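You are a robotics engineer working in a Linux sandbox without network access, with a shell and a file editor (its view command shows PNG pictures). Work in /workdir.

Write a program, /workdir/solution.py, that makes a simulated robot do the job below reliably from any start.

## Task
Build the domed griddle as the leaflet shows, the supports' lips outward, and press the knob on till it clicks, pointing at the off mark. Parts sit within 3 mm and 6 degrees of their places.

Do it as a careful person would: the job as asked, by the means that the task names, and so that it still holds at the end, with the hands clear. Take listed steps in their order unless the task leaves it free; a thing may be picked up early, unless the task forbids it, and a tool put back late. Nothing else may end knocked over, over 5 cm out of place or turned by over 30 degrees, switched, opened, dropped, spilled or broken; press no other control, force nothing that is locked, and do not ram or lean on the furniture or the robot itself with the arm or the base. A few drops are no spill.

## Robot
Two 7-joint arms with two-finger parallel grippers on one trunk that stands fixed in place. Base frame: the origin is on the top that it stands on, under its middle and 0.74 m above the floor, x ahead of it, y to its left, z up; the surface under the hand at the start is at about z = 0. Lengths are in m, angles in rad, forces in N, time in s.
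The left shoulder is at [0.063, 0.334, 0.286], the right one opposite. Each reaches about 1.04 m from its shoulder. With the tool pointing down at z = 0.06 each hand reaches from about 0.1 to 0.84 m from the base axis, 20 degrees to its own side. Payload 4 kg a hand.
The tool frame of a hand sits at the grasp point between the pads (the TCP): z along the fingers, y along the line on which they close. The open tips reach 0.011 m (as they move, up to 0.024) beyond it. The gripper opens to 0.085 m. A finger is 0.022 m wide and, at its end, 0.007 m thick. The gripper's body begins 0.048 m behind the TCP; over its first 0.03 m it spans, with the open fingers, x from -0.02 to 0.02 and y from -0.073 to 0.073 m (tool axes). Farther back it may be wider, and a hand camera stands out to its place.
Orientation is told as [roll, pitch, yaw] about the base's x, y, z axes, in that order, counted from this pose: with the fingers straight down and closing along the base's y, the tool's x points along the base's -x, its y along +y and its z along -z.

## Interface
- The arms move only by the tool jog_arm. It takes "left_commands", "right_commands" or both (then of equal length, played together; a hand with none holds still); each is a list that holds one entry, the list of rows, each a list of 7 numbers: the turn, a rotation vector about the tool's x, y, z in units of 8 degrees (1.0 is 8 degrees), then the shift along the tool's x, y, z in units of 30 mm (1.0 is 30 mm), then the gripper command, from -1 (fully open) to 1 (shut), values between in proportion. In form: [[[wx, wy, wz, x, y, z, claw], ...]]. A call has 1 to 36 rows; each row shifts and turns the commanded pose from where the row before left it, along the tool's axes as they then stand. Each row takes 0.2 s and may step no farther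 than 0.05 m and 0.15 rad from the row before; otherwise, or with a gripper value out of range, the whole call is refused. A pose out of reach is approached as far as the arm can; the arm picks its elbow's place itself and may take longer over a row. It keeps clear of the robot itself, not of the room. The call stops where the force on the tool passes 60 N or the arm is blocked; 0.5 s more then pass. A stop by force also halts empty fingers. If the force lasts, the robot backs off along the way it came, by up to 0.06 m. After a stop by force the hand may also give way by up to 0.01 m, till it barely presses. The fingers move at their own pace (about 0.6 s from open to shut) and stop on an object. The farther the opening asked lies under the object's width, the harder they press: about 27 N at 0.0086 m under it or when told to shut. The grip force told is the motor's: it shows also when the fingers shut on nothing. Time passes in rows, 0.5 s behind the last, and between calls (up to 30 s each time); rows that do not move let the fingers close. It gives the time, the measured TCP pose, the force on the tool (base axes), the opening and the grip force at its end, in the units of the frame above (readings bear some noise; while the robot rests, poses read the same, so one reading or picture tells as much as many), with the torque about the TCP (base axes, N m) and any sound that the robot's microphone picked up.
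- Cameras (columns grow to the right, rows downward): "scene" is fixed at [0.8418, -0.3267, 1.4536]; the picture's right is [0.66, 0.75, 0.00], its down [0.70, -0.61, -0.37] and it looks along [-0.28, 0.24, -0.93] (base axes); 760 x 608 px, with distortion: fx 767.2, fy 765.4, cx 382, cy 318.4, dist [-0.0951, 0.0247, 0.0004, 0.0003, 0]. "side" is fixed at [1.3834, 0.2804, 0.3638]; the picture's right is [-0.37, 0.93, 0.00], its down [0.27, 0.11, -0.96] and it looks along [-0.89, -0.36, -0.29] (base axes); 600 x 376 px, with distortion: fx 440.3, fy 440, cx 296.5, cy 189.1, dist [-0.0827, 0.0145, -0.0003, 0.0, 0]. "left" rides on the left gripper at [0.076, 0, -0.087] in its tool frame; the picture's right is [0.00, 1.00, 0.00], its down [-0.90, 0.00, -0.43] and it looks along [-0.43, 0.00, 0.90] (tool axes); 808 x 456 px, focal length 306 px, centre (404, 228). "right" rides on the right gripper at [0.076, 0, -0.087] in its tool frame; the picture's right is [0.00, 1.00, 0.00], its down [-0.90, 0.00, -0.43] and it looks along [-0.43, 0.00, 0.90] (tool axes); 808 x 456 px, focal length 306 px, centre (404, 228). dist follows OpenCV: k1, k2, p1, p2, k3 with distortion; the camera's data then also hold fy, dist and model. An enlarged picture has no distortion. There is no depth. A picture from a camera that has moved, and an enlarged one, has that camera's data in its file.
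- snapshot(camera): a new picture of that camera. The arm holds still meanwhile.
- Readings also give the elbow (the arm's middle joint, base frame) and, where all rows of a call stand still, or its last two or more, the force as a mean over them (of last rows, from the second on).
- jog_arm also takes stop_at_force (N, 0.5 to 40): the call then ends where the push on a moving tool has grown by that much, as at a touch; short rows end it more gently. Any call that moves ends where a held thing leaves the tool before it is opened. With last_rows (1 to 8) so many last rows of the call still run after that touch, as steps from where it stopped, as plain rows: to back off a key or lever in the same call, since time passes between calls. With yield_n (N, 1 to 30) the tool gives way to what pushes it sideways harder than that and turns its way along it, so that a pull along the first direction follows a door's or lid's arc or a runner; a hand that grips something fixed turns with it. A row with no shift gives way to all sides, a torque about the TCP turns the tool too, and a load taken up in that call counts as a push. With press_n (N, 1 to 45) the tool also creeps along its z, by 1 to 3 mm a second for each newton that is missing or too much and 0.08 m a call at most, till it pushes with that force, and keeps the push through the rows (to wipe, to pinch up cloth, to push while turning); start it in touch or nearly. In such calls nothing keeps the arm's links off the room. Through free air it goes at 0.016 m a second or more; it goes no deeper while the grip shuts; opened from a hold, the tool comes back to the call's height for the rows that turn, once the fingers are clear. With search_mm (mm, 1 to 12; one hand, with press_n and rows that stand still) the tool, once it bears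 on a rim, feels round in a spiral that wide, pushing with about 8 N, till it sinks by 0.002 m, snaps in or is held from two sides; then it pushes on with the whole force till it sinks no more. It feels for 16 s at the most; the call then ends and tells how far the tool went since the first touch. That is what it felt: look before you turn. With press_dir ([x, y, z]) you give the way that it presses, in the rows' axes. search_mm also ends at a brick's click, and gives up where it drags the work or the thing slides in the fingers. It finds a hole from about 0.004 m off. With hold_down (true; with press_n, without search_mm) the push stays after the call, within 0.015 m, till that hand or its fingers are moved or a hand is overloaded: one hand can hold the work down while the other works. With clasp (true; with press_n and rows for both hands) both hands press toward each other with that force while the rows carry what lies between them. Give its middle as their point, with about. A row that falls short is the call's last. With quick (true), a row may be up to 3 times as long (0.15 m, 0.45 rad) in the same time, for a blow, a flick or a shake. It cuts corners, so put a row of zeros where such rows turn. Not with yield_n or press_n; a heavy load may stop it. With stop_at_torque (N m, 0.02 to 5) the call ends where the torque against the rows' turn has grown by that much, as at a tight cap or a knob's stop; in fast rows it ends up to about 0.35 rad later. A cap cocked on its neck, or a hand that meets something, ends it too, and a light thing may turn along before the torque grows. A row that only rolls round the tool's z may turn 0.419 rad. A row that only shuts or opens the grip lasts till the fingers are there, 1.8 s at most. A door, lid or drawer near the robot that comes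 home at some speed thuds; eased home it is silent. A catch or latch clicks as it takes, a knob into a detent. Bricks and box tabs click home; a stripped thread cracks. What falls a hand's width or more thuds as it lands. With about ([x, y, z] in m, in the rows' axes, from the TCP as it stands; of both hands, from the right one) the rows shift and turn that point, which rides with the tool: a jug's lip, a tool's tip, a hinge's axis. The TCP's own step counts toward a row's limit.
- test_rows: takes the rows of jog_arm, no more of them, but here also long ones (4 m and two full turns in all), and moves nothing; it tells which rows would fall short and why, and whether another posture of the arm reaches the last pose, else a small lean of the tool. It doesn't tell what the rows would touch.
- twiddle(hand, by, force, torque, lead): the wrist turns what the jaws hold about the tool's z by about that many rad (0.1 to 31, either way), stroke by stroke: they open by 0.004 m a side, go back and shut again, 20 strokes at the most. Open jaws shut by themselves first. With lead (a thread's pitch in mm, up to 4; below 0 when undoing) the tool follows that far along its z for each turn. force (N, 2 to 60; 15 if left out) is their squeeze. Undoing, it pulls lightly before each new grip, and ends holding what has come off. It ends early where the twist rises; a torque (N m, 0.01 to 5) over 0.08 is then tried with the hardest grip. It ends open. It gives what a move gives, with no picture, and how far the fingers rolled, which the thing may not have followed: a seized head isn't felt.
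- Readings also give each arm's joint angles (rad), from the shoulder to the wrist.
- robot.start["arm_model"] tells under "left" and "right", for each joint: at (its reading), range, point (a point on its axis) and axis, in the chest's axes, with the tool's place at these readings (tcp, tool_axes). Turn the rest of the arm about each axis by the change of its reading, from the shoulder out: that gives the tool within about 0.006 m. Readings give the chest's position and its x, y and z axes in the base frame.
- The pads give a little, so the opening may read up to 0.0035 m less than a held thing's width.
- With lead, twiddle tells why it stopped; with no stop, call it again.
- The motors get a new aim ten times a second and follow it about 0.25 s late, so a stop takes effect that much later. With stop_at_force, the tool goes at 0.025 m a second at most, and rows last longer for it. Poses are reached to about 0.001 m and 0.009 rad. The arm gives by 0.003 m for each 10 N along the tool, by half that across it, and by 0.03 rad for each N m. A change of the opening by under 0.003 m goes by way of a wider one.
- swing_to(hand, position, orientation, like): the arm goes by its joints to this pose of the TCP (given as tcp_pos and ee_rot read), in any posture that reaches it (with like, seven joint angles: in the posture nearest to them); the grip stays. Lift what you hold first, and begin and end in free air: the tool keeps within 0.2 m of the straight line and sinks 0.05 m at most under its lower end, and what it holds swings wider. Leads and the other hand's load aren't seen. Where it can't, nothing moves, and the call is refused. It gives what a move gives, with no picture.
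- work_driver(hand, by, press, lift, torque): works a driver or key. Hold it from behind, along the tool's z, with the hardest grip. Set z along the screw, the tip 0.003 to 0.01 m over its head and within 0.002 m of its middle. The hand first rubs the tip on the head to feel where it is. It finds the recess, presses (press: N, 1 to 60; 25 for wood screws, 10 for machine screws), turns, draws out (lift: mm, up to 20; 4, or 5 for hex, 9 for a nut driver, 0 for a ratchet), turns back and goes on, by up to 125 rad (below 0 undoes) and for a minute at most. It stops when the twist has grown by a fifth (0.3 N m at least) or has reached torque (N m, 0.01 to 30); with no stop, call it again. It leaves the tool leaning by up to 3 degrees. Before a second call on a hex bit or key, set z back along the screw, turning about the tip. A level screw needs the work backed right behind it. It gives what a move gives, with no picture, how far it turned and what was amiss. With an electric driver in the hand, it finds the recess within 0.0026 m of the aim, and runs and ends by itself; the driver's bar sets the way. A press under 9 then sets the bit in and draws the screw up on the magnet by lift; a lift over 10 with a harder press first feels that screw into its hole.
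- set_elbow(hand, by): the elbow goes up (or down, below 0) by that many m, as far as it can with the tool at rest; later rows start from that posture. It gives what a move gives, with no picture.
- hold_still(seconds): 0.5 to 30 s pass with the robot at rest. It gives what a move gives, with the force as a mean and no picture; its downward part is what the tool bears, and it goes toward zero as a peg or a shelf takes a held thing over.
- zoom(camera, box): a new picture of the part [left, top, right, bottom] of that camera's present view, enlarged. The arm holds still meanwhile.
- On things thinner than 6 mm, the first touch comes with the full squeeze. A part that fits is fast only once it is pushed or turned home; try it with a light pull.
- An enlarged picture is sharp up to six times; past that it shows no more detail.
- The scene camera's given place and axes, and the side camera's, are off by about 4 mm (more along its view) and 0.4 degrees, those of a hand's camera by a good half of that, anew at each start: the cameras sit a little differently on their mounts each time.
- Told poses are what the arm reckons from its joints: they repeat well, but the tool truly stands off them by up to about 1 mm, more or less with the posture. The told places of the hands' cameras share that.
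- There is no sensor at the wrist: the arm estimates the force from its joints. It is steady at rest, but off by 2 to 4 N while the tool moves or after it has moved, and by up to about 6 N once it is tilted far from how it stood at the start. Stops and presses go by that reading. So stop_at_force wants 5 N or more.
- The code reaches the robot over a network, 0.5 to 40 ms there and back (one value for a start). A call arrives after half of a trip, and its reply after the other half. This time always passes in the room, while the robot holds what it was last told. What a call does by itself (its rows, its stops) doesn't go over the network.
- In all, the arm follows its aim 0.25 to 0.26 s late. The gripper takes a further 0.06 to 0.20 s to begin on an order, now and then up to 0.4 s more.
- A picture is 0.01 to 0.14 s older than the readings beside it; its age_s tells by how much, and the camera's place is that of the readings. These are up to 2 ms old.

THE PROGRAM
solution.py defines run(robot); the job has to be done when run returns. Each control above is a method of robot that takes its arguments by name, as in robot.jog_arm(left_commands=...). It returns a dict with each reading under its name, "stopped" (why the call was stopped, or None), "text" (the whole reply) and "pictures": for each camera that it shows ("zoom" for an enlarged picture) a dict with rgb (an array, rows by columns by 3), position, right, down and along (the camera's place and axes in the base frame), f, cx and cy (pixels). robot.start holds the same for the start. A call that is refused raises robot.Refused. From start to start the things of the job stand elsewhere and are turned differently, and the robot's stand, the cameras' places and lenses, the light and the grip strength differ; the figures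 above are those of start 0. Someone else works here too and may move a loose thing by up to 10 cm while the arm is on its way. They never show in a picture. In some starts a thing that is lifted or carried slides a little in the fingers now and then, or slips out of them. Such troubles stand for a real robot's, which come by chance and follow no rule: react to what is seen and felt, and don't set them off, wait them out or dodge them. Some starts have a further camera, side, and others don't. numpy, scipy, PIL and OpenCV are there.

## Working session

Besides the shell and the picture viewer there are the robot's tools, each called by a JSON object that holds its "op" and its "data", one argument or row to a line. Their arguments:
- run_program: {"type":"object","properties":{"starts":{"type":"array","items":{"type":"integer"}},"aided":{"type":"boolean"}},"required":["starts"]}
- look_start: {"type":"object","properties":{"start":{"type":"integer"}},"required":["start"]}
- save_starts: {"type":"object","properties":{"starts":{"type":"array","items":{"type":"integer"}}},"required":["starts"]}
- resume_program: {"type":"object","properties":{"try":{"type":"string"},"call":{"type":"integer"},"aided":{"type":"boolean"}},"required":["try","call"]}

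Start 0 reads:
clock: 0.0
left_tcp_pos: [0.4589, 0.0285, 0.3641]
left_ee_rot: [0.0, 0.0, 0.0]
left_ft_force: [0.0, 0.0, 0.0]
left_ft_torque: [0.0, 0.0, 0.0]
left_finger_gap: 0.085
left_grip_force: 0.0
left_joint angles: [0.604, 0.459, -0.073, 1.08, 0.033, 1.602, 2.473]
left_elbow: [0.2159, 0.229, 0.6631]
right_tcp_pos: [0.2913, -0.3556, 0.3565]
right_ee_rot: [0.002, -0.002, 0.002]
right_ft_force: [0.0, 0.0, 0.0]
right_ft_torque: [0.0, 0.0, 0.0]
right_finger_gap: 0.085
right_grip_force: 0.1
right_joint angles: [-1.689, -0.494, -0.895, 1.847, -0.382, 1.618, -2.302]
right_elbow: [0.0758, -0.127, 0.654]
chest position: [0.0, -0.0001, 0.2858]
chest axes: [[1.0, 0.0, 0.0], [0.0, 1.0, 0.0], [0.0, 0.0, 1.0]]
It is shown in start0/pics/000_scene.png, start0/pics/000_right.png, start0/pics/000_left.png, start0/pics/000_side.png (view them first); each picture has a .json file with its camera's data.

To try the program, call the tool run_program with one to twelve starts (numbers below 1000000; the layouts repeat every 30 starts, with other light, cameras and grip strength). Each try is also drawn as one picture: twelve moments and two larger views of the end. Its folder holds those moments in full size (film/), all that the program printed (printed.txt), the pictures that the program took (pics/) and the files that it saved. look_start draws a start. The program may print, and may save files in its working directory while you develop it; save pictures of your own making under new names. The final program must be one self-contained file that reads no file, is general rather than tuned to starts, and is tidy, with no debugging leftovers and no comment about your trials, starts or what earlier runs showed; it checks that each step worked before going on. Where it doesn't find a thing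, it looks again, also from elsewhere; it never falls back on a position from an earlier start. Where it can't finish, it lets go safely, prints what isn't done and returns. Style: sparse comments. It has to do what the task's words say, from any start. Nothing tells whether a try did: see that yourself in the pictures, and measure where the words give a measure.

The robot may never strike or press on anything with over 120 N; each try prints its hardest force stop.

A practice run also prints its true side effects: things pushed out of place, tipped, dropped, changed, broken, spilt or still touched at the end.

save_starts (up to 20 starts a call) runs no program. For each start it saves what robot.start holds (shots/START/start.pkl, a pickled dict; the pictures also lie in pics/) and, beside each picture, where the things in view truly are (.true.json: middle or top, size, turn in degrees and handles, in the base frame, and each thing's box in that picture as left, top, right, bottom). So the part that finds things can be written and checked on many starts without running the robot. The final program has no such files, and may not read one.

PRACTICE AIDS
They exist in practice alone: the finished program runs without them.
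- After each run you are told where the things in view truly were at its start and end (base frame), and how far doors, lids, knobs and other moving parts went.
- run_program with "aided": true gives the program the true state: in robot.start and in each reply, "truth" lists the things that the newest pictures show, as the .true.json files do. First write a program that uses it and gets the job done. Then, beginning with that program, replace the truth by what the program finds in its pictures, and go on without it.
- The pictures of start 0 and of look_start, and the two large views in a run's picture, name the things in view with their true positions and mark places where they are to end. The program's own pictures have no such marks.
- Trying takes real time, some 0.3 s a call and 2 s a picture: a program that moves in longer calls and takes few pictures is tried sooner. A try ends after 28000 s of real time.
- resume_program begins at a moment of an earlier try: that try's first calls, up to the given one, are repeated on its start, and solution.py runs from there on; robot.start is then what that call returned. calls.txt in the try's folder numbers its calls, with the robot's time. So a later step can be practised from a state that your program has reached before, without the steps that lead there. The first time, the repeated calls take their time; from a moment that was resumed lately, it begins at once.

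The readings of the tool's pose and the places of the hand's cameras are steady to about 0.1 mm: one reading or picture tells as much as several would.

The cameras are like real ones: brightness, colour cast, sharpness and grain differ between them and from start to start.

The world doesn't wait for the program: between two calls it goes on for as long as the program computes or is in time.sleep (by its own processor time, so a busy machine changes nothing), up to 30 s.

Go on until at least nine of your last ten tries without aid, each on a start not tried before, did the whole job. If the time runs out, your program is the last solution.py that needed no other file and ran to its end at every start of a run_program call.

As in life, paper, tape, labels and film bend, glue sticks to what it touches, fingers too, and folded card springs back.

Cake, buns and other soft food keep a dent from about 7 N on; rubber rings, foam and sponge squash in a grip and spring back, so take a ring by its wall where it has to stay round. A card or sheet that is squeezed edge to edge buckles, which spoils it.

```bash
cd /workdir; ls -laR . | head -50; cat start0/pics/*.json; nproc; free -g
```

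```text
.:
total 16
drwxr-xr-x  4 agent agent 4096 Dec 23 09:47 .
drwxr-xr-x 22 root  root  4096 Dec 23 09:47 ..
drwxr-xr-x  2 agent agent 4096 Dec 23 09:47 pics
drwxr-xr-x  3 agent agent 4096 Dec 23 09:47 start0

./pics:
total 8
drwxr-xr-x 2 agent agent 4096 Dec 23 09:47 .
drwxr-xr-x 4 agent agent 4096 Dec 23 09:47 ..

./start0:
total 12
drwxr-xr-x 3 agent agent 4096 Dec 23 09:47 .
drwxr-xr-x 4 agent agent 4096 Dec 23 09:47 ..
drwxr-xr-x 2 agent agent 4096 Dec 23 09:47 pics

./start0/pics:
total 1856
drwxr-xr-x 2 agent agent   4096 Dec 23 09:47 .
drwxr-xr-x 3 agent agent   4096 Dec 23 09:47 ..
-rw-r--r-- 1 agent agent    192 Jan  1  1970 000_left.json
-rw-r--r-- 1 agent agent 423536 Jan  1  1970 000_left.png
-rw-r--r-- 1 agent agent    195 Jan  1  1970 000_right.json
-rw-r--r-- 1 agent agent 512788 Jan  1  1970 000_right.png
-rw-r--r-- 1 agent agent    274 Jan  1  1970 000_scene.json
-rw-r--r-- 1 agent agent 623388 Jan  1  1970 000_scene.png
-rw-r--r-- 1 agent agent    273 Jan  1  1970 000_side.json
-rw-r--r-- 1 agent agent 305275 Jan  1  1970 000_side.png
{"position": [0.3834, 0.0287, 0.4512], "right": [0.0006, 1.0, -0.0018], "down": [0.9028, 0.0003, 0.43], "along": [0.43, -0.0019, -0.9028], "f": 305.7, "cx": 404.0, "cy": 228.0, "age_s": 0.031}{"position": [0.2156, -0.3557, 0.4441], "right": [-0.0009, 1.0, 0.0007], "down": [0.9024, 0.0005, 0.4311], "along": [0.4311, 0.001, -0.9024], "f": 305.7, "cx": 404.0, "cy": 228.0, "age_s": 0.046}{"position": [0.8418, -0.3267, 1.4536], "right": [0.6574, 0.7536, 0.0], "down": [0.7004, -0.611, -0.3689], "along": [-0.278, 0.2425, -0.9295], "f": 767.2, "cx": 382.0, "cy": 318.4, "fy": 765.4, "dist": [-0.0951, 0.0247, 0.0004, 0.0003, 0], "model": "radial", "age_s": 0.036}{"position": [1.3834, 0.2804, 0.3638], "right": [-0.3712, 0.9285,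 0.0], "down": [0.269, 0.1076, -0.9571], "along": [-0.8887, -0.3553, -0.2897], "f": 440.3, "cx": 296.5, "cy": 189.1, "fy": 440.0, "dist": [-0.0827, 0.0145, -0.0003, 0.0, 0], "model": "radial", "age_s": 0.035}2
               total        used        free      shared  buff/cache   available
Mem:               3           0           3           0           0           3
Swap:              0           0           0
```

View /workdir/start0/pics/000_scene.png

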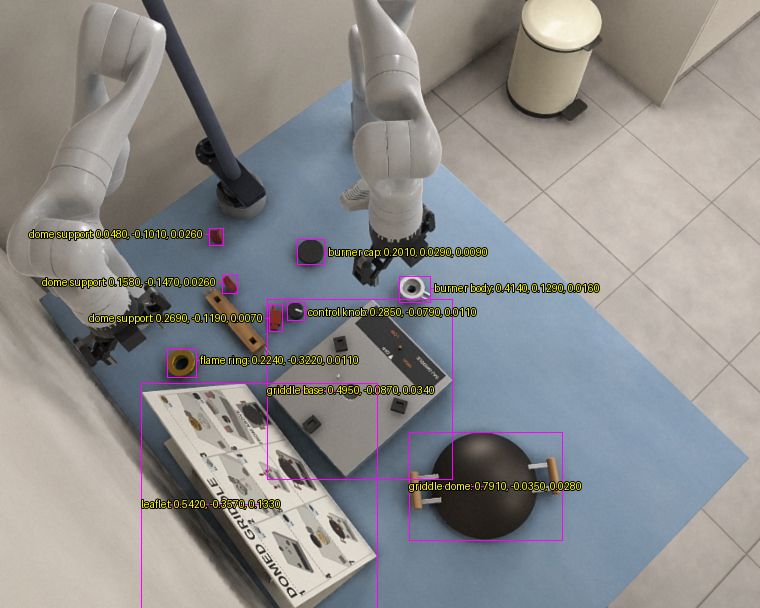

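View /workdir/start0/pics/000_right.png

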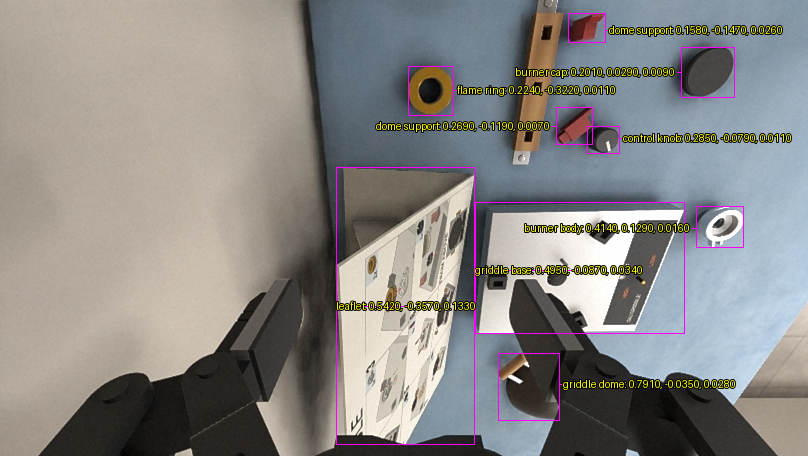

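View /workdir/start0/pics/000_left.png

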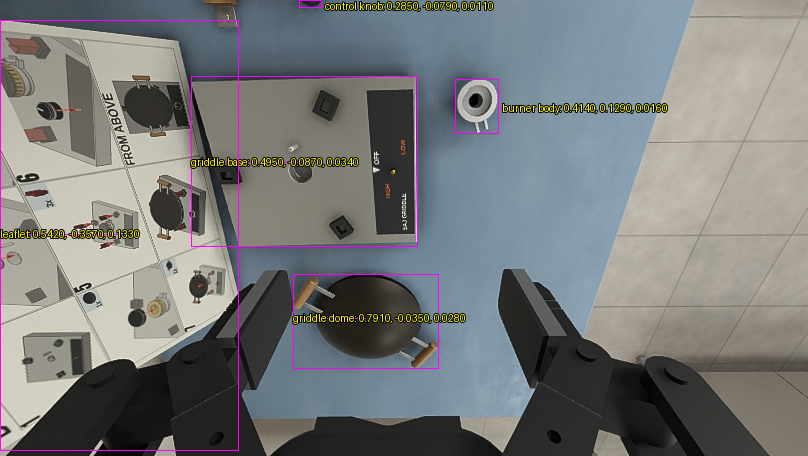

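View /workdir/start0/pics/000_side.png

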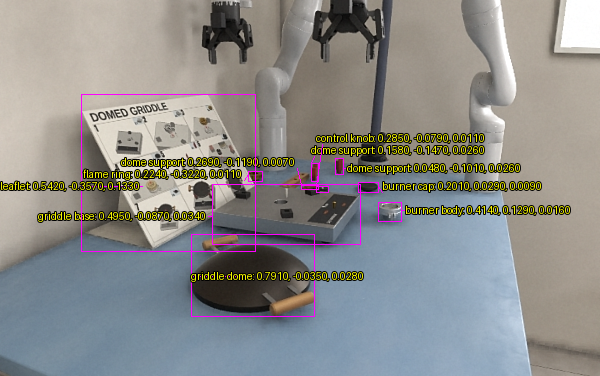

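{"op": "save_starts", "data": {
  "starts": [0,1,2,3,4,5,6,7,8,9,10,11,12,13,14,15,16,17,18,19]
}}

```text
shots/0: start.pkl, pics/000_scene.true.json, pics/000_right.true.json, pics/000_left.true.json, pics/000_side.true.json
shots/1: start.pkl, pics/000_scene.true.json, pics/000_right.true.json, pics/000_left.true.json, pics/000_side.true.json
shots/2: start.pkl, pics/000_scene.true.json, pics/000_right.true.json, pics/000_left.true.json, pics/000_side.true.json
shots/3: start.pkl, pics/000_scene.true.json, pics/000_right.true.json, pics/000_left.true.json, pics/000_side.true.json
shots/4: start.pkl, pics/000_scene.true.json, pics/000_right.true.json, pics/000_left.true.json, pics/000_side.true.json
shots/5: start.pkl, pics/000_scene.true.json, pics/000_right.true.json, pics/000_left.true.json, pics/000_side.true.json
shots/6: start.pkl, pics/000_scene.true.json, pics/000_right.true.json, pics/000_left.true.json, pics/000_side.true.json
shots/7: start.pkl, pics/000_scene.true.json, pics/000_right.true.json, pics/000_left.true.json, pics/000_side.true.json
shots/8: start.pkl, pics/000_scene.true.json, pics/000_right.true.json, pics/000_left.true.json, pics/000_side.true.json
shots/9: start.pkl, pics/000_scene.true.json, pics/000_right.true.json, pics/000_left.true.json, pics/000_side.true.json
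shots/10: start.pkl, pics/000_scene.true.json, pics/000_right.true.json, pics/000_left.true.json, pics/000_side.true.json
start 11: the simulator could not run this start; take another
shots/12: start.pkl, pics/000_scene.true.json, pics/000_right.true.json, pics/000_left.true.json, pics/000_side.true.json
start 13: the simulator could not run this start; take another
shots/14: start.pkl, pics/000_scene.true.json, pics/000_right.true.json, pics/000_left.true.json, pics/000_side.true.json
shots/15: start.pkl, pics/000_scene.true.json, pics/000_right.true.json, pics/000_left.true.json, pics/000_side.true.json
shots/16: start.pkl, pics/000_scene.true.json, pics/000_right.true.json, pics/000_left.true.json, pics/000_side.true.json
shots/17: start.pkl, pics/000_scene.true.json, pics/000_right.true.json, pics/000_left.true.json, pics/000_side.true.json
shots/18: start.pkl, pics/000_scene.true.json, pics/000_right.true.json, pics/000_left.true.json, pics/000_side.true.json
shots/19: start.pkl, pics/000_scene.true.json, pics/000_right.true.json, pics/000_left.true.json, pics/000_side.true.json
```

```bash
cd /workdir; ls shots shots/0 shots/0/pics; cat shots/0/pics/*scene.true.json; python3 -c "
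import pickle
d=pickle.load(open('shots/0/start.pkl','rb'))
for k,v in d.items():
    if k!='pictures': print(k, v)
print({k:{a:(b if a!='rgb' else b.shape) for a,b in v.items()} for k,v in d['pictures'].items()})
"; python3 -V; python3 -c "import cv2,scipy,numpy;print(cv2.__version__,scipy.__version__,numpy.__version__)"; pip list 2>/dev/null
```

```text
shots:
0
1
10
12
14
15
16
17
18
19
2
3
4
5
6
7
8
9

shots/0:
pics
start.pkl

shots/0/pics:
000_left.json
000_left.png
000_left.true.json
000_right.json
000_right.png
000_right.true.json
000_scene.json
000_scene.png
000_scene.true.json
000_side.json
000_side.png
000_side.true.json
{"time_s": 0.0, "things": [{"name": "griddle base", "centre": [0.495, -0.087, 0.034], "size": [0.23, 0.275, 0.067], "yaw": -179.0, "tilt": 0, "foot_top_z": [0.0, 0.067], "box": [267, 299, 452, 479]}, {"name": "burner body", "centre": [0.414, 0.129, 0.016], "size": [0.066, 0.052, 0.032], "yaw": 19.0, "tilt": 0, "foot_top_z": [0.0, 0.032], "box": [399, 276, 430, 302]}, {"name": "flame ring", "centre": [0.224, -0.322, 0.011], "size": [0.056, 0.056, 0.022], "yaw": -129.0, "tilt": 0, "foot_top_z": [0.0, 0.022], "box": [167, 349, 196, 377]}, {"name": "burner cap", "centre": [0.201, 0.029, 0.009], "size": [0.056, 0.056, 0.017], "yaw": -97.0, "tilt": 0, "foot_top_z": [0.0, 0.017], "box": [297, 239, 324, 264]}, {"name": "dome support", "centre": [0.269, -0.119, 0.007], "size": [0.022, 0.014, 0.052], "yaw": -137.0, "tilt": 90, "foot_top_z": [0.0, 0.014], "box": [269, 304, 282, 331]}, {"name": "dome support", "centre": [0.158, -0.147, 0.026], "size": [0.022, 0.014, 0.052], "yaw": -177.0, "tilt": 0, "foot_top_z": [0.0, 0.052], "box": [222, 275, 237, 293]}, {"name": "dome support", "centre": [0.048, -0.101, 0.026], "size": [0.022, 0.014, 0.052], "yaw": 45.0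, "tilt": 0, "foot_top_z": [0.0, 0.052], "box": [209, 228, 223, 245]}, {"name": "griddle dome", "centre": [0.791, -0.035, 0.028], "size": [0.278, 0.2, 0.055], "yaw": 54.0, "tilt": 0, "foot_top_z": [0.0, 0.055], "box": [409, 432, 562, 540]}, {"name": "control knob", "centre": [0.285, -0.079, 0.011], "size": [0.033, 0.033, 0.021], "yaw": -63.0, "tilt": 0, "foot_top_z": [0.0, 0.021], "box": [287, 302, 304, 320]}, {"name": "leaflet", "centre": [0.542, -0.357, 0.133], "size": [0.42, 0.193, 0.265], "yaw": 177.0, "tilt": 0, "foot_top_z": [0.0, 0.265], "box": [141, 383, 377, 625]}]}stopped None
text clock: 0.0
left_tcp_pos: [0.4589, 0.0285, 0.3641]
left_ee_rot: [0.0, 0.0, 0.0]
left_ft_force: [0.0, 0.0, 0.0]
left_ft_torque: [0.0, 0.0, 0.0]
left_finger_gap: 0.085
left_grip_force: 0.0
left_joint angles: [0.604, 0.459, -0.073, 1.08, 0.033, 1.602, 2.473]
left_elbow: [0.2159, 0.229, 0.6631]
right_tcp_pos: [0.2913, -0.3556, 0.3565]
right_ee_rot: [0.002, -0.002, 0.002]
right_ft_force: [0.0, 0.0, 0.0]
right_ft_torque: [0.0, 0.0, 0.0]
right_finger_gap: 0.085
right_grip_force: 0.1
right_joint angles: [-1.689, -0.494, -0.895, 1.847, -0.382, 1.618, -2.302]
right_elbow: [0.0758, -0.127, 0.654]
chest position: [0.0, -0.0001, 0.2858]
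chest axes: [[1.0, 0.0, 0.0], [0.0, 1.0, 0.0], [0.0, 0.0, 1.0]]
clock 0.0
left_tcp_pos [0.4589, 0.0285, 0.3641]
left_ee_rot [0.0, 0.0, 0.0]
left_ft_force [0.0, 0.0, 0.0]
left_ft_torque [0.0, 0.0, 0.0]
left_finger_gap 0.085
left_grip_force 0.0
left_joint angles [0.604, 0.459, -0.073, 1.08, 0.033, 1.602, 2.473]
left_elbow [0.2159, 0.229, 0.6631]
right_tcp_pos [0.2913, -0.3556, 0.3565]
right_ee_rot [0.002, -0.002, 0.002]
right_ft_force [0.0, 0.0, 0.0]
right_ft_torque [0.0, 0.0, 0.0]
right_finger_gap 0.085
right_grip_force 0.1
right_joint angles [-1.689, -0.494, -0.895, 1.847, -0.382, 1.618, -2.302]
right_elbow [0.0758, -0.127, 0.654]
chest position [0.0, -0.0001, 0.2858]
chest axes [[1.0, 0.0, 0.0], [0.0, 1.0, 0.0], [0.0, 0.0, 1.0]]
arm_model {'left': {'at': [0.60371, 0.45955, -0.07365, 1.07949, 0.03229, 1.60308, 2.47331], 'range': [[-3.05433, 3.05433], [-2.19911, 2.19911], [-3.05433, 3.05433], [0.03491, 2.53073], [-3.05433, 3.05433], [-2.04204, 2.04204], [-3.05433, 3.05433]], 'point': [[0.06, 0.33, -0.1283], [0.0631, 0.3344, 0.0], [0.1435, 0.2867, 0.1886], [0.2164, 0.2287, 0.3773], [0.3759, 0.0946, 0.3844], [0.4588, 0.0288, 0.3878], [0.4588, 0.0286, 0.2204]], 'axis': [[0.0, 0.0, -1.0], [0.5677, 0.8232, 0.0], [0.3651, -0.2518, 0.8962], [0.6204, 0.7836, -0.0326], [0.7843, -0.6196, 0.0327], [0.6199, 0.7847, -0.0003], [0.0002, -0.0005, -1.0]], 'slides': [False, False, False, False, False, False, False], 'tcp': [0.4588, 0.0285, 0.0783], 'tool_axes': [[-1.0, 0.0003, -0.0002], [0.0003, 1.0, -0.0005], [0.0002, -0.0005, -1.0]]}, 'right': {'at': [-1.68896, -0.4941, -0.89448, 1.84603, -0.3817, 1.61827, -2.30157], 'range': [[-3.05433, 3.05433], [-2.19911, 2.19911], [-3.05433, 3.05433], [0.03491, 2.53073], [-3.05433, 3.05433], [-2.04204, 2.04204], [-3.05433, 3.05433]], 'point': [[0.06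, -0.33, -0.1283], [0.0547, -0.3294, 0.0], [0.0601, -0.2295, 0.1853], [0.0763, -0.1266, 0.3681], [0.22, -0.2776, 0.3754], [0.2908, -0.3562, 0.3804], [0.2911, -0.3557, 0.2129]], 'axis': [[0.0, 0.0, 1.0], [0.993, -0.1179, 0.0], [-0.0559, -0.4709, -0.8804], [0.7025, 0.608, -0.3699], [-0.6676, 0.7431, -0.0464], [0.7438, 0.6684, 0.0025], [-0.0012, -0.0024, 1.0]], 'slides': [False, False, False, False, False, False, False], 'tcp': [0.2913, -0.3553, 0.0709], 'tool_axes': [[-1.0, -0.0012, -0.0012], [-0.0012, 1.0, 0.0024], [0.0012, 0.0024, -1.0]]}}
{'scene': {'position': array([ 0.8418, -0.3267,  1.4536]), 'right': array([0.6574, 0.7536, 0.    ]), 'down': array([ 0.7004, -0.611 , -0.3689]), 'along': array([-0.278 ,  0.2425, -0.9295]), 'f': 767.2, 'cx': 382.0, 'cy': 318.4, 'fy': 765.4, 'dist': array([-0.0951,  0.0247,  0.0004,  0.0003,  0.    ]), 'model': 'radial', 'age_s': 0.036, 'rgb': (608, 760, 3)}, 'right': {'position': array([ 0.2156, -0.3557,  0.4441]), 'right': array([-9.e-04,  1.e+00,  7.e-04]), 'down': array([9.024e-01, 5.000e-04, 4.311e-01]), 'along': array([ 0.4311,  0.001 , -0.9024]), 'f': 305.7, 'cx': 404.0, 'cy': 228.0, 'age_s': 0.046, 'rgb': (456, 808, 3)}, 'left': {'position': array([0.3834, 0.0287, 0.4512]), 'right': array([ 6.0e-04,  1.0e+00, -1.8e-03]), 'down': array([9.028e-01, 3.000e-04, 4.300e-01]), 'along': array([ 0.43  , -0.0019, -0.9028]), 'f': 305.7, 'cx': 404.0, 'cy': 228.0, 'age_s': 0.031, 'rgb': (456, 808, 3)}, 'side': {'position': array([1.3834, 0.2804, 0.3638]), 'right': array([-0.3712,  0.9285,  0.    ]), 'down': array([ 0.269 ,  0.1076, -0.9571]), 'along': array([-0.8887, -0.3553, -0.2897]), 'f': 440.3, 'cx': 296.5, 'cy': 189.1, 'fy': 440.0, 'dist': array([-0.0827,  0.0145, -0.0003,  0.    ,  0.    ]), 'model': 'radial', 'age_s': 0.035, 'rgb': (376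, 600, 3)}}
Python 3.13.15
4.12.0 1.16.1 2.3.5
```

{"op": "save_starts", "data": {
  "starts": [20,21,22,23,24,25,26,27,28,29,41,43]
}}

```text
shots/20: start.pkl, pics/000_scene.true.json, pics/000_right.true.json, pics/000_left.true.json, pics/000_side.true.json
shots/21: start.pkl, pics/000_scene.true.json, pics/000_right.true.json, pics/000_left.true.json, pics/000_side.true.json
shots/22: start.pkl, pics/000_scene.true.json, pics/000_right.true.json, pics/000_left.true.json, pics/000_side.true.json
shots/23: start.pkl, pics/000_scene.true.json, pics/000_right.true.json, pics/000_left.true.json, pics/000_side.true.json
shots/24: start.pkl, pics/000_scene.true.json, pics/000_right.true.json, pics/000_left.true.json, pics/000_side.true.json
shots/25: start.pkl, pics/000_scene.true.json, pics/000_right.true.json, pics/000_left.true.json, pics/000_side.true.json
shots/26: start.pkl, pics/000_scene.true.json, pics/000_right.true.json, pics/000_left.true.json, pics/000_side.true.json
shots/27: start.pkl, pics/000_scene.true.json, pics/000_right.true.json, pics/000_left.true.json, pics/000_side.true.json
shots/28: start.pkl, pics/000_scene.true.json, pics/000_right.true.json, pics/000_left.true.json, pics/000_side.true.json
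shots/29: start.pkl, pics/000_scene.true.json, pics/000_right.true.json, pics/000_left.true.json, pics/000_side.true.json
shots/41: start.pkl, pics/000_scene.true.json, pics/000_right.true.json, pics/000_left.true.json, pics/000_side.true.json
shots/43: start.pkl, pics/000_scene.true.json, pics/000_right.true.json, pics/000_left.true.json, pics/000_side.true.json
```

```bash
cd /workdir; cat > solution.py <<'E'
import numpy as np
from PIL import Image
def run(robot):
    import inspect
    print([a for a in dir(robot) if not a.startswith('_')])
    for i,(c,b) in enumerate([('side',[70,85,270,255]),('scene',[135,375,385,608]),('left',[0,20,240,330]),('left',[180,60,440,260]),('left',[440,70,520,140]),('right',[500,0,640,170]),('side',[230,140,410,230])]):
        r=robot.zoom(camera=c,box=b)
        p=r['pictures']['zoom']
        print({k:(v if k!='rgb' else v.shape) for k,v in p.items()})
    print(r['text'])
    print(r.keys())
    print(r.get('truth'))
E
```

```text
(no output)
```

{"op": "run_program", "data": {
  "starts": [0],
  "aided": true
}}

```text
start 0: the program ran to its end; ended at 0 s after 7 calls; force stops 0; side effects: none; picture: runs/003_start0/film.png
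truly, at the start (base frame, m): griddle base middle [0.495, -0.087, 0.034], turned -179.0 degrees; burner body middle [0.414, 0.129, 0.016], turned 19.0 degrees; flame ring middle [0.224, -0.322, 0.011], turned -129.0 degrees; burner cap middle [0.201, 0.029, 0.009], turned -97.0 degrees; dome support middle [0.269, -0.119, 0.007], turned -137.0 degrees; dome support middle [0.158, -0.147, 0.026], turned -177.0 degrees; dome support middle [0.048, -0.101, 0.026], turned 45.0 degrees; griddle dome middle [0.791, -0.035, 0.028], turned 54.0 degrees; control knob middle [0.285, -0.079, 0.011], turned -63.0 degrees; leaflet middle [0.542, -0.357, 0.133], turned 177.0 degrees
truly, at the end (base frame, m): griddle base middle [0.495, -0.087, 0.034], turned -179.0 degrees; burner body middle [0.414, 0.129, 0.016], turned 19.0 degrees; flame ring middle [0.224, -0.322, 0.011], turned -129.0 degrees; burner cap middle [0.201, 0.029, 0.009], turned -97.0 degrees; dome support middle [0.269, -0.119, 0.007], turned -137.0 degrees; dome support middle [0.158, -0.147, 0.026], turned -177.0 degrees; dome support middle [0.048, -0.101, 0.026], turned 45.0 degrees; griddle dome middle [0.791, -0.035, 0.028], turned 54.0 degrees; control knob middle [0.285, -0.079, 0.011], turned -63.0 degrees; leaflet middle [0.542, -0.357, 0.133], turned 177.0 degrees
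4, 4.302e-01]), 'along': array([ 0.4302, -0.0024, -0.9027]), 'f': 697.1, 'cx': 618.3, 'cy': 383.0, 'age_s': 0.028, 'rgb': (456, 808, 3)}
{'position': array([0.3833, 0.0285, 0.4513]), 'right': array([ 5.0e-04,  1.0e+00, -2.5e-03]), 'down': array([9.027e-01, 6.000e-04, 4.302e-01]), 'along': array([ 0.4302, -0.0024, -0.9027]), 'f': 1991.7, 'cx': -91.1, 'cy': 1029.3, 'age_s': 0.048, 'rgb': (456, 808, 3)}
{'position': array([ 0.2156, -0.3556,  0.4441]), 'right': array([-7.e-04,  1.e+00,  1.e-03]), 'down': array([9.024e-01, 1.000e-04, 4.310e-01]), 'along': array([ 0.431 ,  0.0012, -0.9024]), 'f': 820.1, 'cx': -41.3, 'cy': 611.6, 'age_s': 0.049, 'rgb': (456, 808, 3)}
{'position': array([1.3834, 0.2804, 0.3638]), 'right': array([-0.3712,  0.9285,  0.    ]), 'down': array([ 0.269 ,  0.1076, -0.9571]), 'along': array([-0.8887, -0.3553, -0.2897]), 'f': 1460.7, 'cx': 221.0, 'cy': 201.8, 'age_s': 0.026, 'rgb': (377, 600, 3)}
3.32 times; it has an f, cx and cy of its own
dict_keys(['stopped', 'text', '3.32 times; it has an f, cx and cy of its own', 'truth', 'pictures'])
[{'name': 'griddle base', 'centre': [0.495, -0.087, 0.034], 'size': [0.23, 0.275, 0.067], 'yaw': -179.0, 'tilt': 0, 'foot_top_z': [0.0, 0.067]}, {'name': 'burner body', 'centre': [0.414, 0.129, 0.016], 'size': [0.066, 0.052, 0.032], 'yaw': 19.0, 'tilt': 0, 'foot_top_z': [0.0, 0.032]}, {'name': 'flame ring', 'centre': [0.224, -0.322, 0.011], 'size': [0.056, 0.056, 0.022], 'yaw': -129.0, 'tilt': 0, 'foot_top_z': [0.0, 0.022]}, {'name': 'burner cap', 'centre': [0.201, 0.029, 0.009], 'size': [0.056, 0.056, 0.017], 'yaw': -97.0, 'tilt': 0, 'foot_top_z': [0.0, 0.017]}, {'name': 'dome support', 'centre': [0.269, -0.119, 0.007], 'size': [0.022, 0.014, 0.052], 'yaw': -137.0, 'tilt': 90, 'foot_top_z': [0.0, 0.014]}, {'name': 'dome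 support', 'centre': [0.158, -0.147, 0.026], 'size': [0.022, 0.014, 0.052], 'yaw': -177.0, 'tilt': 0, 'foot_top_z': [0.0, 0.052]}, {'name': 'dome support', 'centre': [0.048, -0.101, 0.026], 'size': [0.022, 0.014, 0.052], 'yaw': 45.0, 'tilt': 0, 'foot_top_z': [0.0, 0.052]}, {'name': 'griddle dome', 'centre': [0.791, -0.035, 0.028], 'size': [0.278, 0.2, 0.055], 'yaw': 54.0, 'tilt': 0, 'foot_top_z': [0.0, 0.055]}, {'name': 'control knob', 'centre': [0.285, -0.079, 0.011], 'size': [0.033, 0.033, 0.021], 'yaw': -63.0, 'tilt': 0, 'foot_top_z': [0.0, 0.021]}, {'name': 'leaflet', 'centre': [0.542, -0.357, 0.133], 'size': [0.42, 0.193, 0.265], 'yaw': 177.0, 'tilt': 0, 'foot_top_z': [0.0, 0.265]}]
```

```bash
cd /workdir; ls -R runs/003_start0; cat runs/003_start0/calls.txt; head -c 600 runs/003_start0/printed.txt; python3 -c "
import json,glob
for s in sorted([int(x.split('/')[1]) for x in glob.glob('shots/*')]):
    T={}
    for f in glob.glob(f'shots/{s}/pics/*.true.json'):
        for t in json.load(open(f))['things']:
            T[(t['name'],tuple(t['centre']))]=t
    print('--',s)
    print('; '.join('%s %s y%d t%d %s'%(t['name'].split()[-1][:4],t['centre'],t['yaw'],t['tilt'],t['size']) for k,t in sorted(T.items())).replace('0.','.').replace(', ',','))
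" > alltruth.txt; head -20 alltruth.txt
```

```text
runs/003_start0:
calls.txt
film
film.png
pics
printed.txt
solution.py

runs/003_start0/film:
00_0s.png
01_0s.png
02_0s.png
03_0s.png
04_0s.png
05_0s.png
06_0s.png
07_0s.png
08_0s.png
09_0s.png
10_0s.png
11_0s.png

runs/003_start0/pics:
000_left.json
000_left.png
000_right.json
000_right.png
000_scene.json
000_scene.png
000_side.json
000_side.png
001_zoom.json
001_zoom.png
002_zoom.json
002_zoom.png
003_zoom.json
003_zoom.png
004_zoom.json
004_zoom.png
005_zoom.json
005_zoom.png
006_zoom.json
006_zoom.png
007_zoom.json
007_zoom.png
1 0.1 s zoom
2 0.1 s zoom
3 0.1 s zoom
4 0.1 s zoom
5 0.1 s zoom
6 0.2 s zoom
7 0.2 s zoom
['Refused', 'start']
{'position': array([1.3834, 0.2804, 0.3638]), 'right': array([-0.3712,  0.9285,  0.    ]), 'down': array([ 0.269 ,  0.1076, -0.9571]), 'along': array([-0.8887, -0.3553, -0.2897]), 'f': 950.1, 'cx': 579.5, 'cy': 230.6, 'age_s': 0.029, 'rgb': (377, 600, 3)}
{'position': array([ 0.8418, -0.3267,  1.4536]), 'right': array([0.6574, 0.7536, 0.    ]), 'down': array([ 0.7004, -0.611 , -0.3689]), 'along': array([-0.278 ,  0.2425, -0.9295]), 'f': 1937.8, 'cx': 695.4, 'cy': -143.5, 'age_s': 0.049, 'rgb': (607, 760, 3)}
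{'position': array([0.3833, 0.0285, 0.4513]), 'right': array([ 5.-- 0
body [.414,.129,.016] y19 t0 [.066,.052,.032]; cap [.201,.029,.009] y-97 t0 [.056,.056,.017]; knob [.285,-.079,.011] y-63 t0 [.033,.033,.021]; supp [.048,-.101,.026] y45 t0 [.022,.014,.052]; supp [.158,-.147,.026] y-177 t0 [.022,.014,.052]; supp [.269,-.119,.007] y-137 t90 [.022,.014,.052]; ring [.224,-.322,.011] y-129 t0 [.056,.056,.022]; base [.495,-.087,.034] y-179 t0 [.23,.275,.067]; dome [.791,-.035,.028] y54 t0 [.278,.2,.055]; leaf [.542,-.357,.133] y177 t0 [.42,.193,.265]
-- 1
body [.042,.109,.016] y19 t0 [.066,.052,.032]; cap [.237,-.217,.009] y-94 t0 [.056,.056,.017]; knob [.082,-.035,.011] y128 t0 [.033,.033,.021]; supp [.173,-.159,.031] y-135 t0 [.022,.014,.052]; supp [.252,-.007,.026] y-104 t0 [.022,.014,.052]; supp [.301,-.119,.026] y-10 t0 [.022,.014,.052]; ring [.161,.018,.011] y3 t0 [.056,.056,.022]; base [.347,.165,.034] y-134 t0 [.23,.275,.067]; dome [.527,.424,.028] y-83 t0 [.278,.2,.055]; leaf [.556,-.023,.133] y-131 t0 [.42,.193,.265]
-- 2
body [.187,-.151,.016] y99 t0 [.066,.052,.032]; cap [.497,-.299,.009] y27 t0 [.056,.056,.017]; knob [.26,-.103,.011] y-115 t0 [.033,.033,.021]; supp [.357,-.15,.026] y-173 t0 [.022,.014,.052]; supp [.411,-.048,.026] y101 t0 [.022,.014,.052]; supp [.434,-.178,.026] y77 t0 [.022,.014,.052]; ring [.102,-.117,.011] y175 t0 [.056,.056,.022]; base [.281,.113,.034] y-84 t0 [.23,.275,.067]; dome [.284,.458,.028] y20 t0 [.278,.2,.055]; leaf [.571,.078,.133] y-89 t0 [.42,.193,.265]
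-- 3
body [.22,-.096,.016] y167 t0 [.066,.052,.032]; cap [.501,-.363,.009] y-54 t0 [.056,.056,.017]; knob [.417,-.177,.011] y16 t0 [.033,.033,.021]; supp [.436,-.277,.011] y-110 t90 [.022,.014,.052]; supp [.485,-.12,.031] y-90 t0 [.022,.014,.052]; supp [.528,-.175,.011] y1 t90 [.022,.014,.052]; ring [.269,-.206,.011] y115 t0 [.056,.056,.022]; base [.39,.12,.034] y-94 t0 [.23,.275,.067]; dome [.384,.473,.028] y108 t0 [.278,.2,.055]; leaf [.657,.029,.133] y-91 t0 [.42,.193,.265]
-- 4
body [.105,-.566,.016] y12 t0 [.066,.052,.032]; cap [.253,-.653,.009] y-158 t0 [.056,.056,.017]; knob [.269,-.509,.011] y-67 t0 [.033,.033,.021]; supp [.338,-.514,.026] y-5 t0 [.022,.014,.052]; supp [.484,-.56,.026] y138 t0 [.022,.014,.052]; supp [.509,-.431,.026] y148 t0 [.022,.014,.052]; ring [.312,-.432,.011] y119 t0 [.056,.056,.022]; base [.278,-.248,.034] y-93 t0 [.23,.275,.067]; dome [.21,.107,.028] y-88 t0 [.278,.2,.055]; leaf [.565,-.135,.133] y-92 t0 [.42,.193,.265]
-- 5
body [.106,.105,.016] y120 t0 [.066,.052,.032]; cap [.214,.019,.009] y-150 t0 [.056,.056,.017]; knob [.186,-.109,.011] y-65 t0 [.033,.033,.021]; supp [.154,-.344,.026] y25 t0 [.022,.014,.052]; supp [.257,-.144,.026] y-46 t0 [.022,.014,.052]; supp [.258,-.27,.026] y-153 t0 [.022,.014,.052]; ring [.109,-.047,.011] y101 t0 [.056,.056,.022]; base [.431,-.059,.034] y-176 t0 [.23,.275,.067]; dome [.696,-.006,.028] y-92 t0 [.278,.2,.055]; leaf [.553,-.367,.133] y180 t0 [.42,.193,.265]
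-- 6
body [.115,-.053,.016] y-28 t0 [.066,.052,.032]; cap [.312,-.058,.009] y-129 t0 [.056,.056,.017]; knob [.349,-.173,.011] y-21 t0 [.033,.033,.021]; supp [.28,-.283,.026] y-57 t0 [.022,.014,.052]; supp [.511,-.114,.026] y51 t0 [.022,.014,.052]; supp [.607,-.105,.026] y-149 t0 [.022,.014,.052]; ring [.252,-.193,.011] y25 t0 [.056,.056,.022]; base [.3,.134,.034] y-89 t0 [.23,.275,.067]; dome [.364,.453,.028] y74 t0 [.278,.2,.055]; leaf [.614,.15,.133] y-90 t0 [.42,.193,.265]
-- 7
body [.199,.054,.016] y140 t0 [.066,.052,.032]; cap [.101,.044,.009] y51 t0 [.056,.056,.017]; knob [.285,-.108,.011] y-132 t0 [.033,.033,.021]; supp [.118,-.255,.026] y132 t0 [.022,.014,.052]; supp [.24,-.368,.026] y-66 t0 [.022,.014,.052]; supp [.263,-.256,.007] y1 t90 [.022,.014,.052]; ring [.043,-.097,.011] y-86 t0 [.056,.056,.022]; base [.47,-.078,.034] y-167 t0 [.23,.275,.067]; dome [.81,.042,.028] y-50 t0 [.278,.2,.055]; leaf [.56,-.366,.133] y-179 t0 [.42,.193,.265]
-- 8
body [.16,.141,.016] y-134 t0 [.066,.052,.032]; cap [.348,-.069,.009] y-137 t0 [.056,.056,.017]; knob [.182,-.067,.011] y-175 t0 [.033,.033,.021]; supp [.108,-.247,.026] y-117 t0 [.022,.014,.052]; supp [.16,-.115,.026] y-146 t0 [.022,.014,.052]; supp [.262,-.028,.026] y-6 t0 [.022,.014,.052]; ring [.285,.094,.011] y72 t0 [.056,.056,.022]; base [.542,.021,.034] y-175 t0 [.23,.275,.067]; dome [.848,-.077,.028] y93 t0 [.278,.2,.055]; leaf [.564,-.353,.133] y-176 t0 [.42,.193,.265]
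-- 9
body [.195,-.336,.016] y-86 t0 [.066,.052,.032]; cap [.25,-.114,.009] y67 t0 [.056,.056,.017]; knob [.242,-.016,.011] y-160 t0 [.033,.033,.021]; supp [.12,-.267,.026] y-150 t0 [.022,.014,.052]; supp [.22,-.185,.031] y0 t0 [.022,.014,.052]; supp [.333,-.193,.026] y30 t0 [.022,.014,.052]; ring [.112,.004,.011] y9 t0 [.056,.056,.022]; base [.449,.038,.034] y165 t0 [.23,.275,.067]; dome [.777,-.044,.028] y106 t0 [.278,.2,.055]; leaf [.501,-.35,.133] y-178 t0 [.42,.193,.265]
```

View /workdir/runs/003_start0/pics/001_zoom.png

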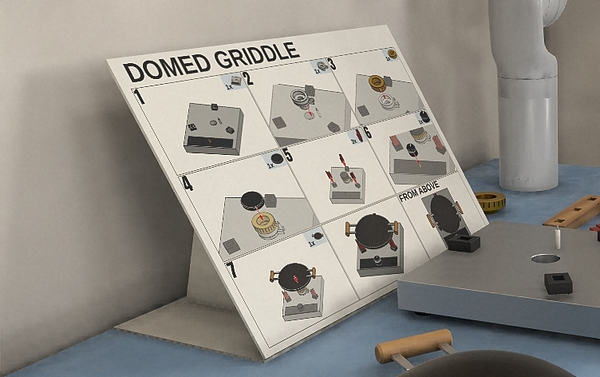

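View /workdir/runs/003_start0/pics/004_zoom.png

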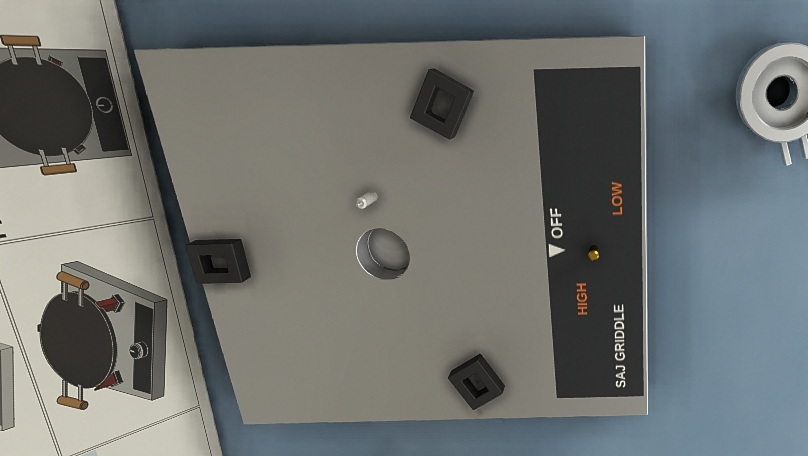

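View /workdir/runs/003_start0/film.png

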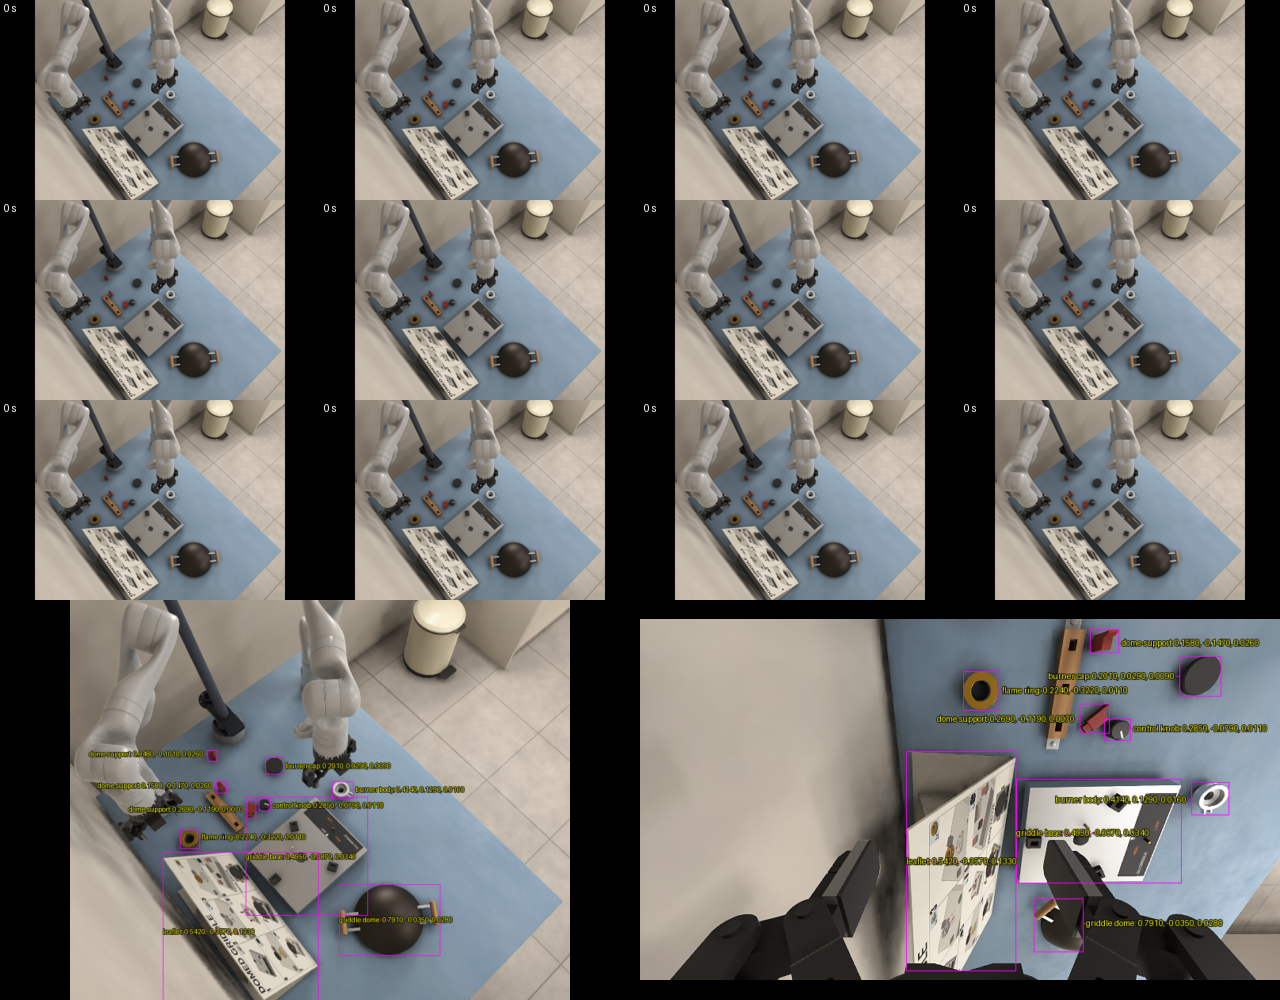

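```bash
cd /workdir; mkdir -p v; cat > mont.py <<'E'
import sys,numpy as np
from PIL import Image,ImageDraw
def mont(files,cols,out,scale=1.0,labels=None):
    ims=[Image.open(f).convert('RGB') if isinstance(f,str) else Image.fromarray(f) for f in files]
    w=int(max(i.width for i in ims)*scale);h=int(max(i.height for i in ims)*scale)
    rows=(len(ims)+cols-1)//cols
    M=Image.new('RGB',(w*cols,h*rows))
    for k,i in enumerate(ims):
        j=i.resize((int(i.width*scale),int(i.height*scale)),Image.LANCZOS)
        if labels: ImageDraw.Draw(j).text((3,3),str(labels[k]),fill=(255,255,0))
        M.paste(j,((k%cols)*w,(k//cols)*h))
    M.save(out)
if __name__=='__main__':
    mont(sys.argv[4:],int(sys.argv[2]),sys.argv[1],float(sys.argv[3]),[f.split('/')[-1][:7] for f in sys.argv[4:]])
E
python3 -c "
from mont import *
import glob
S=sorted([int(x.split('/')[1]) for x in glob.glob('shots/*')])
mont([f'shots/{s}/pics/000_scene.png' for s in S[1:13]],4,'v/a.png',0.6,S[1:13])
mont([f'shots/{s}/pics/000_scene.png' for s in S[13:]],5,'v/b.png',0.5,S[13:])
"
```

```text
(no output)
```

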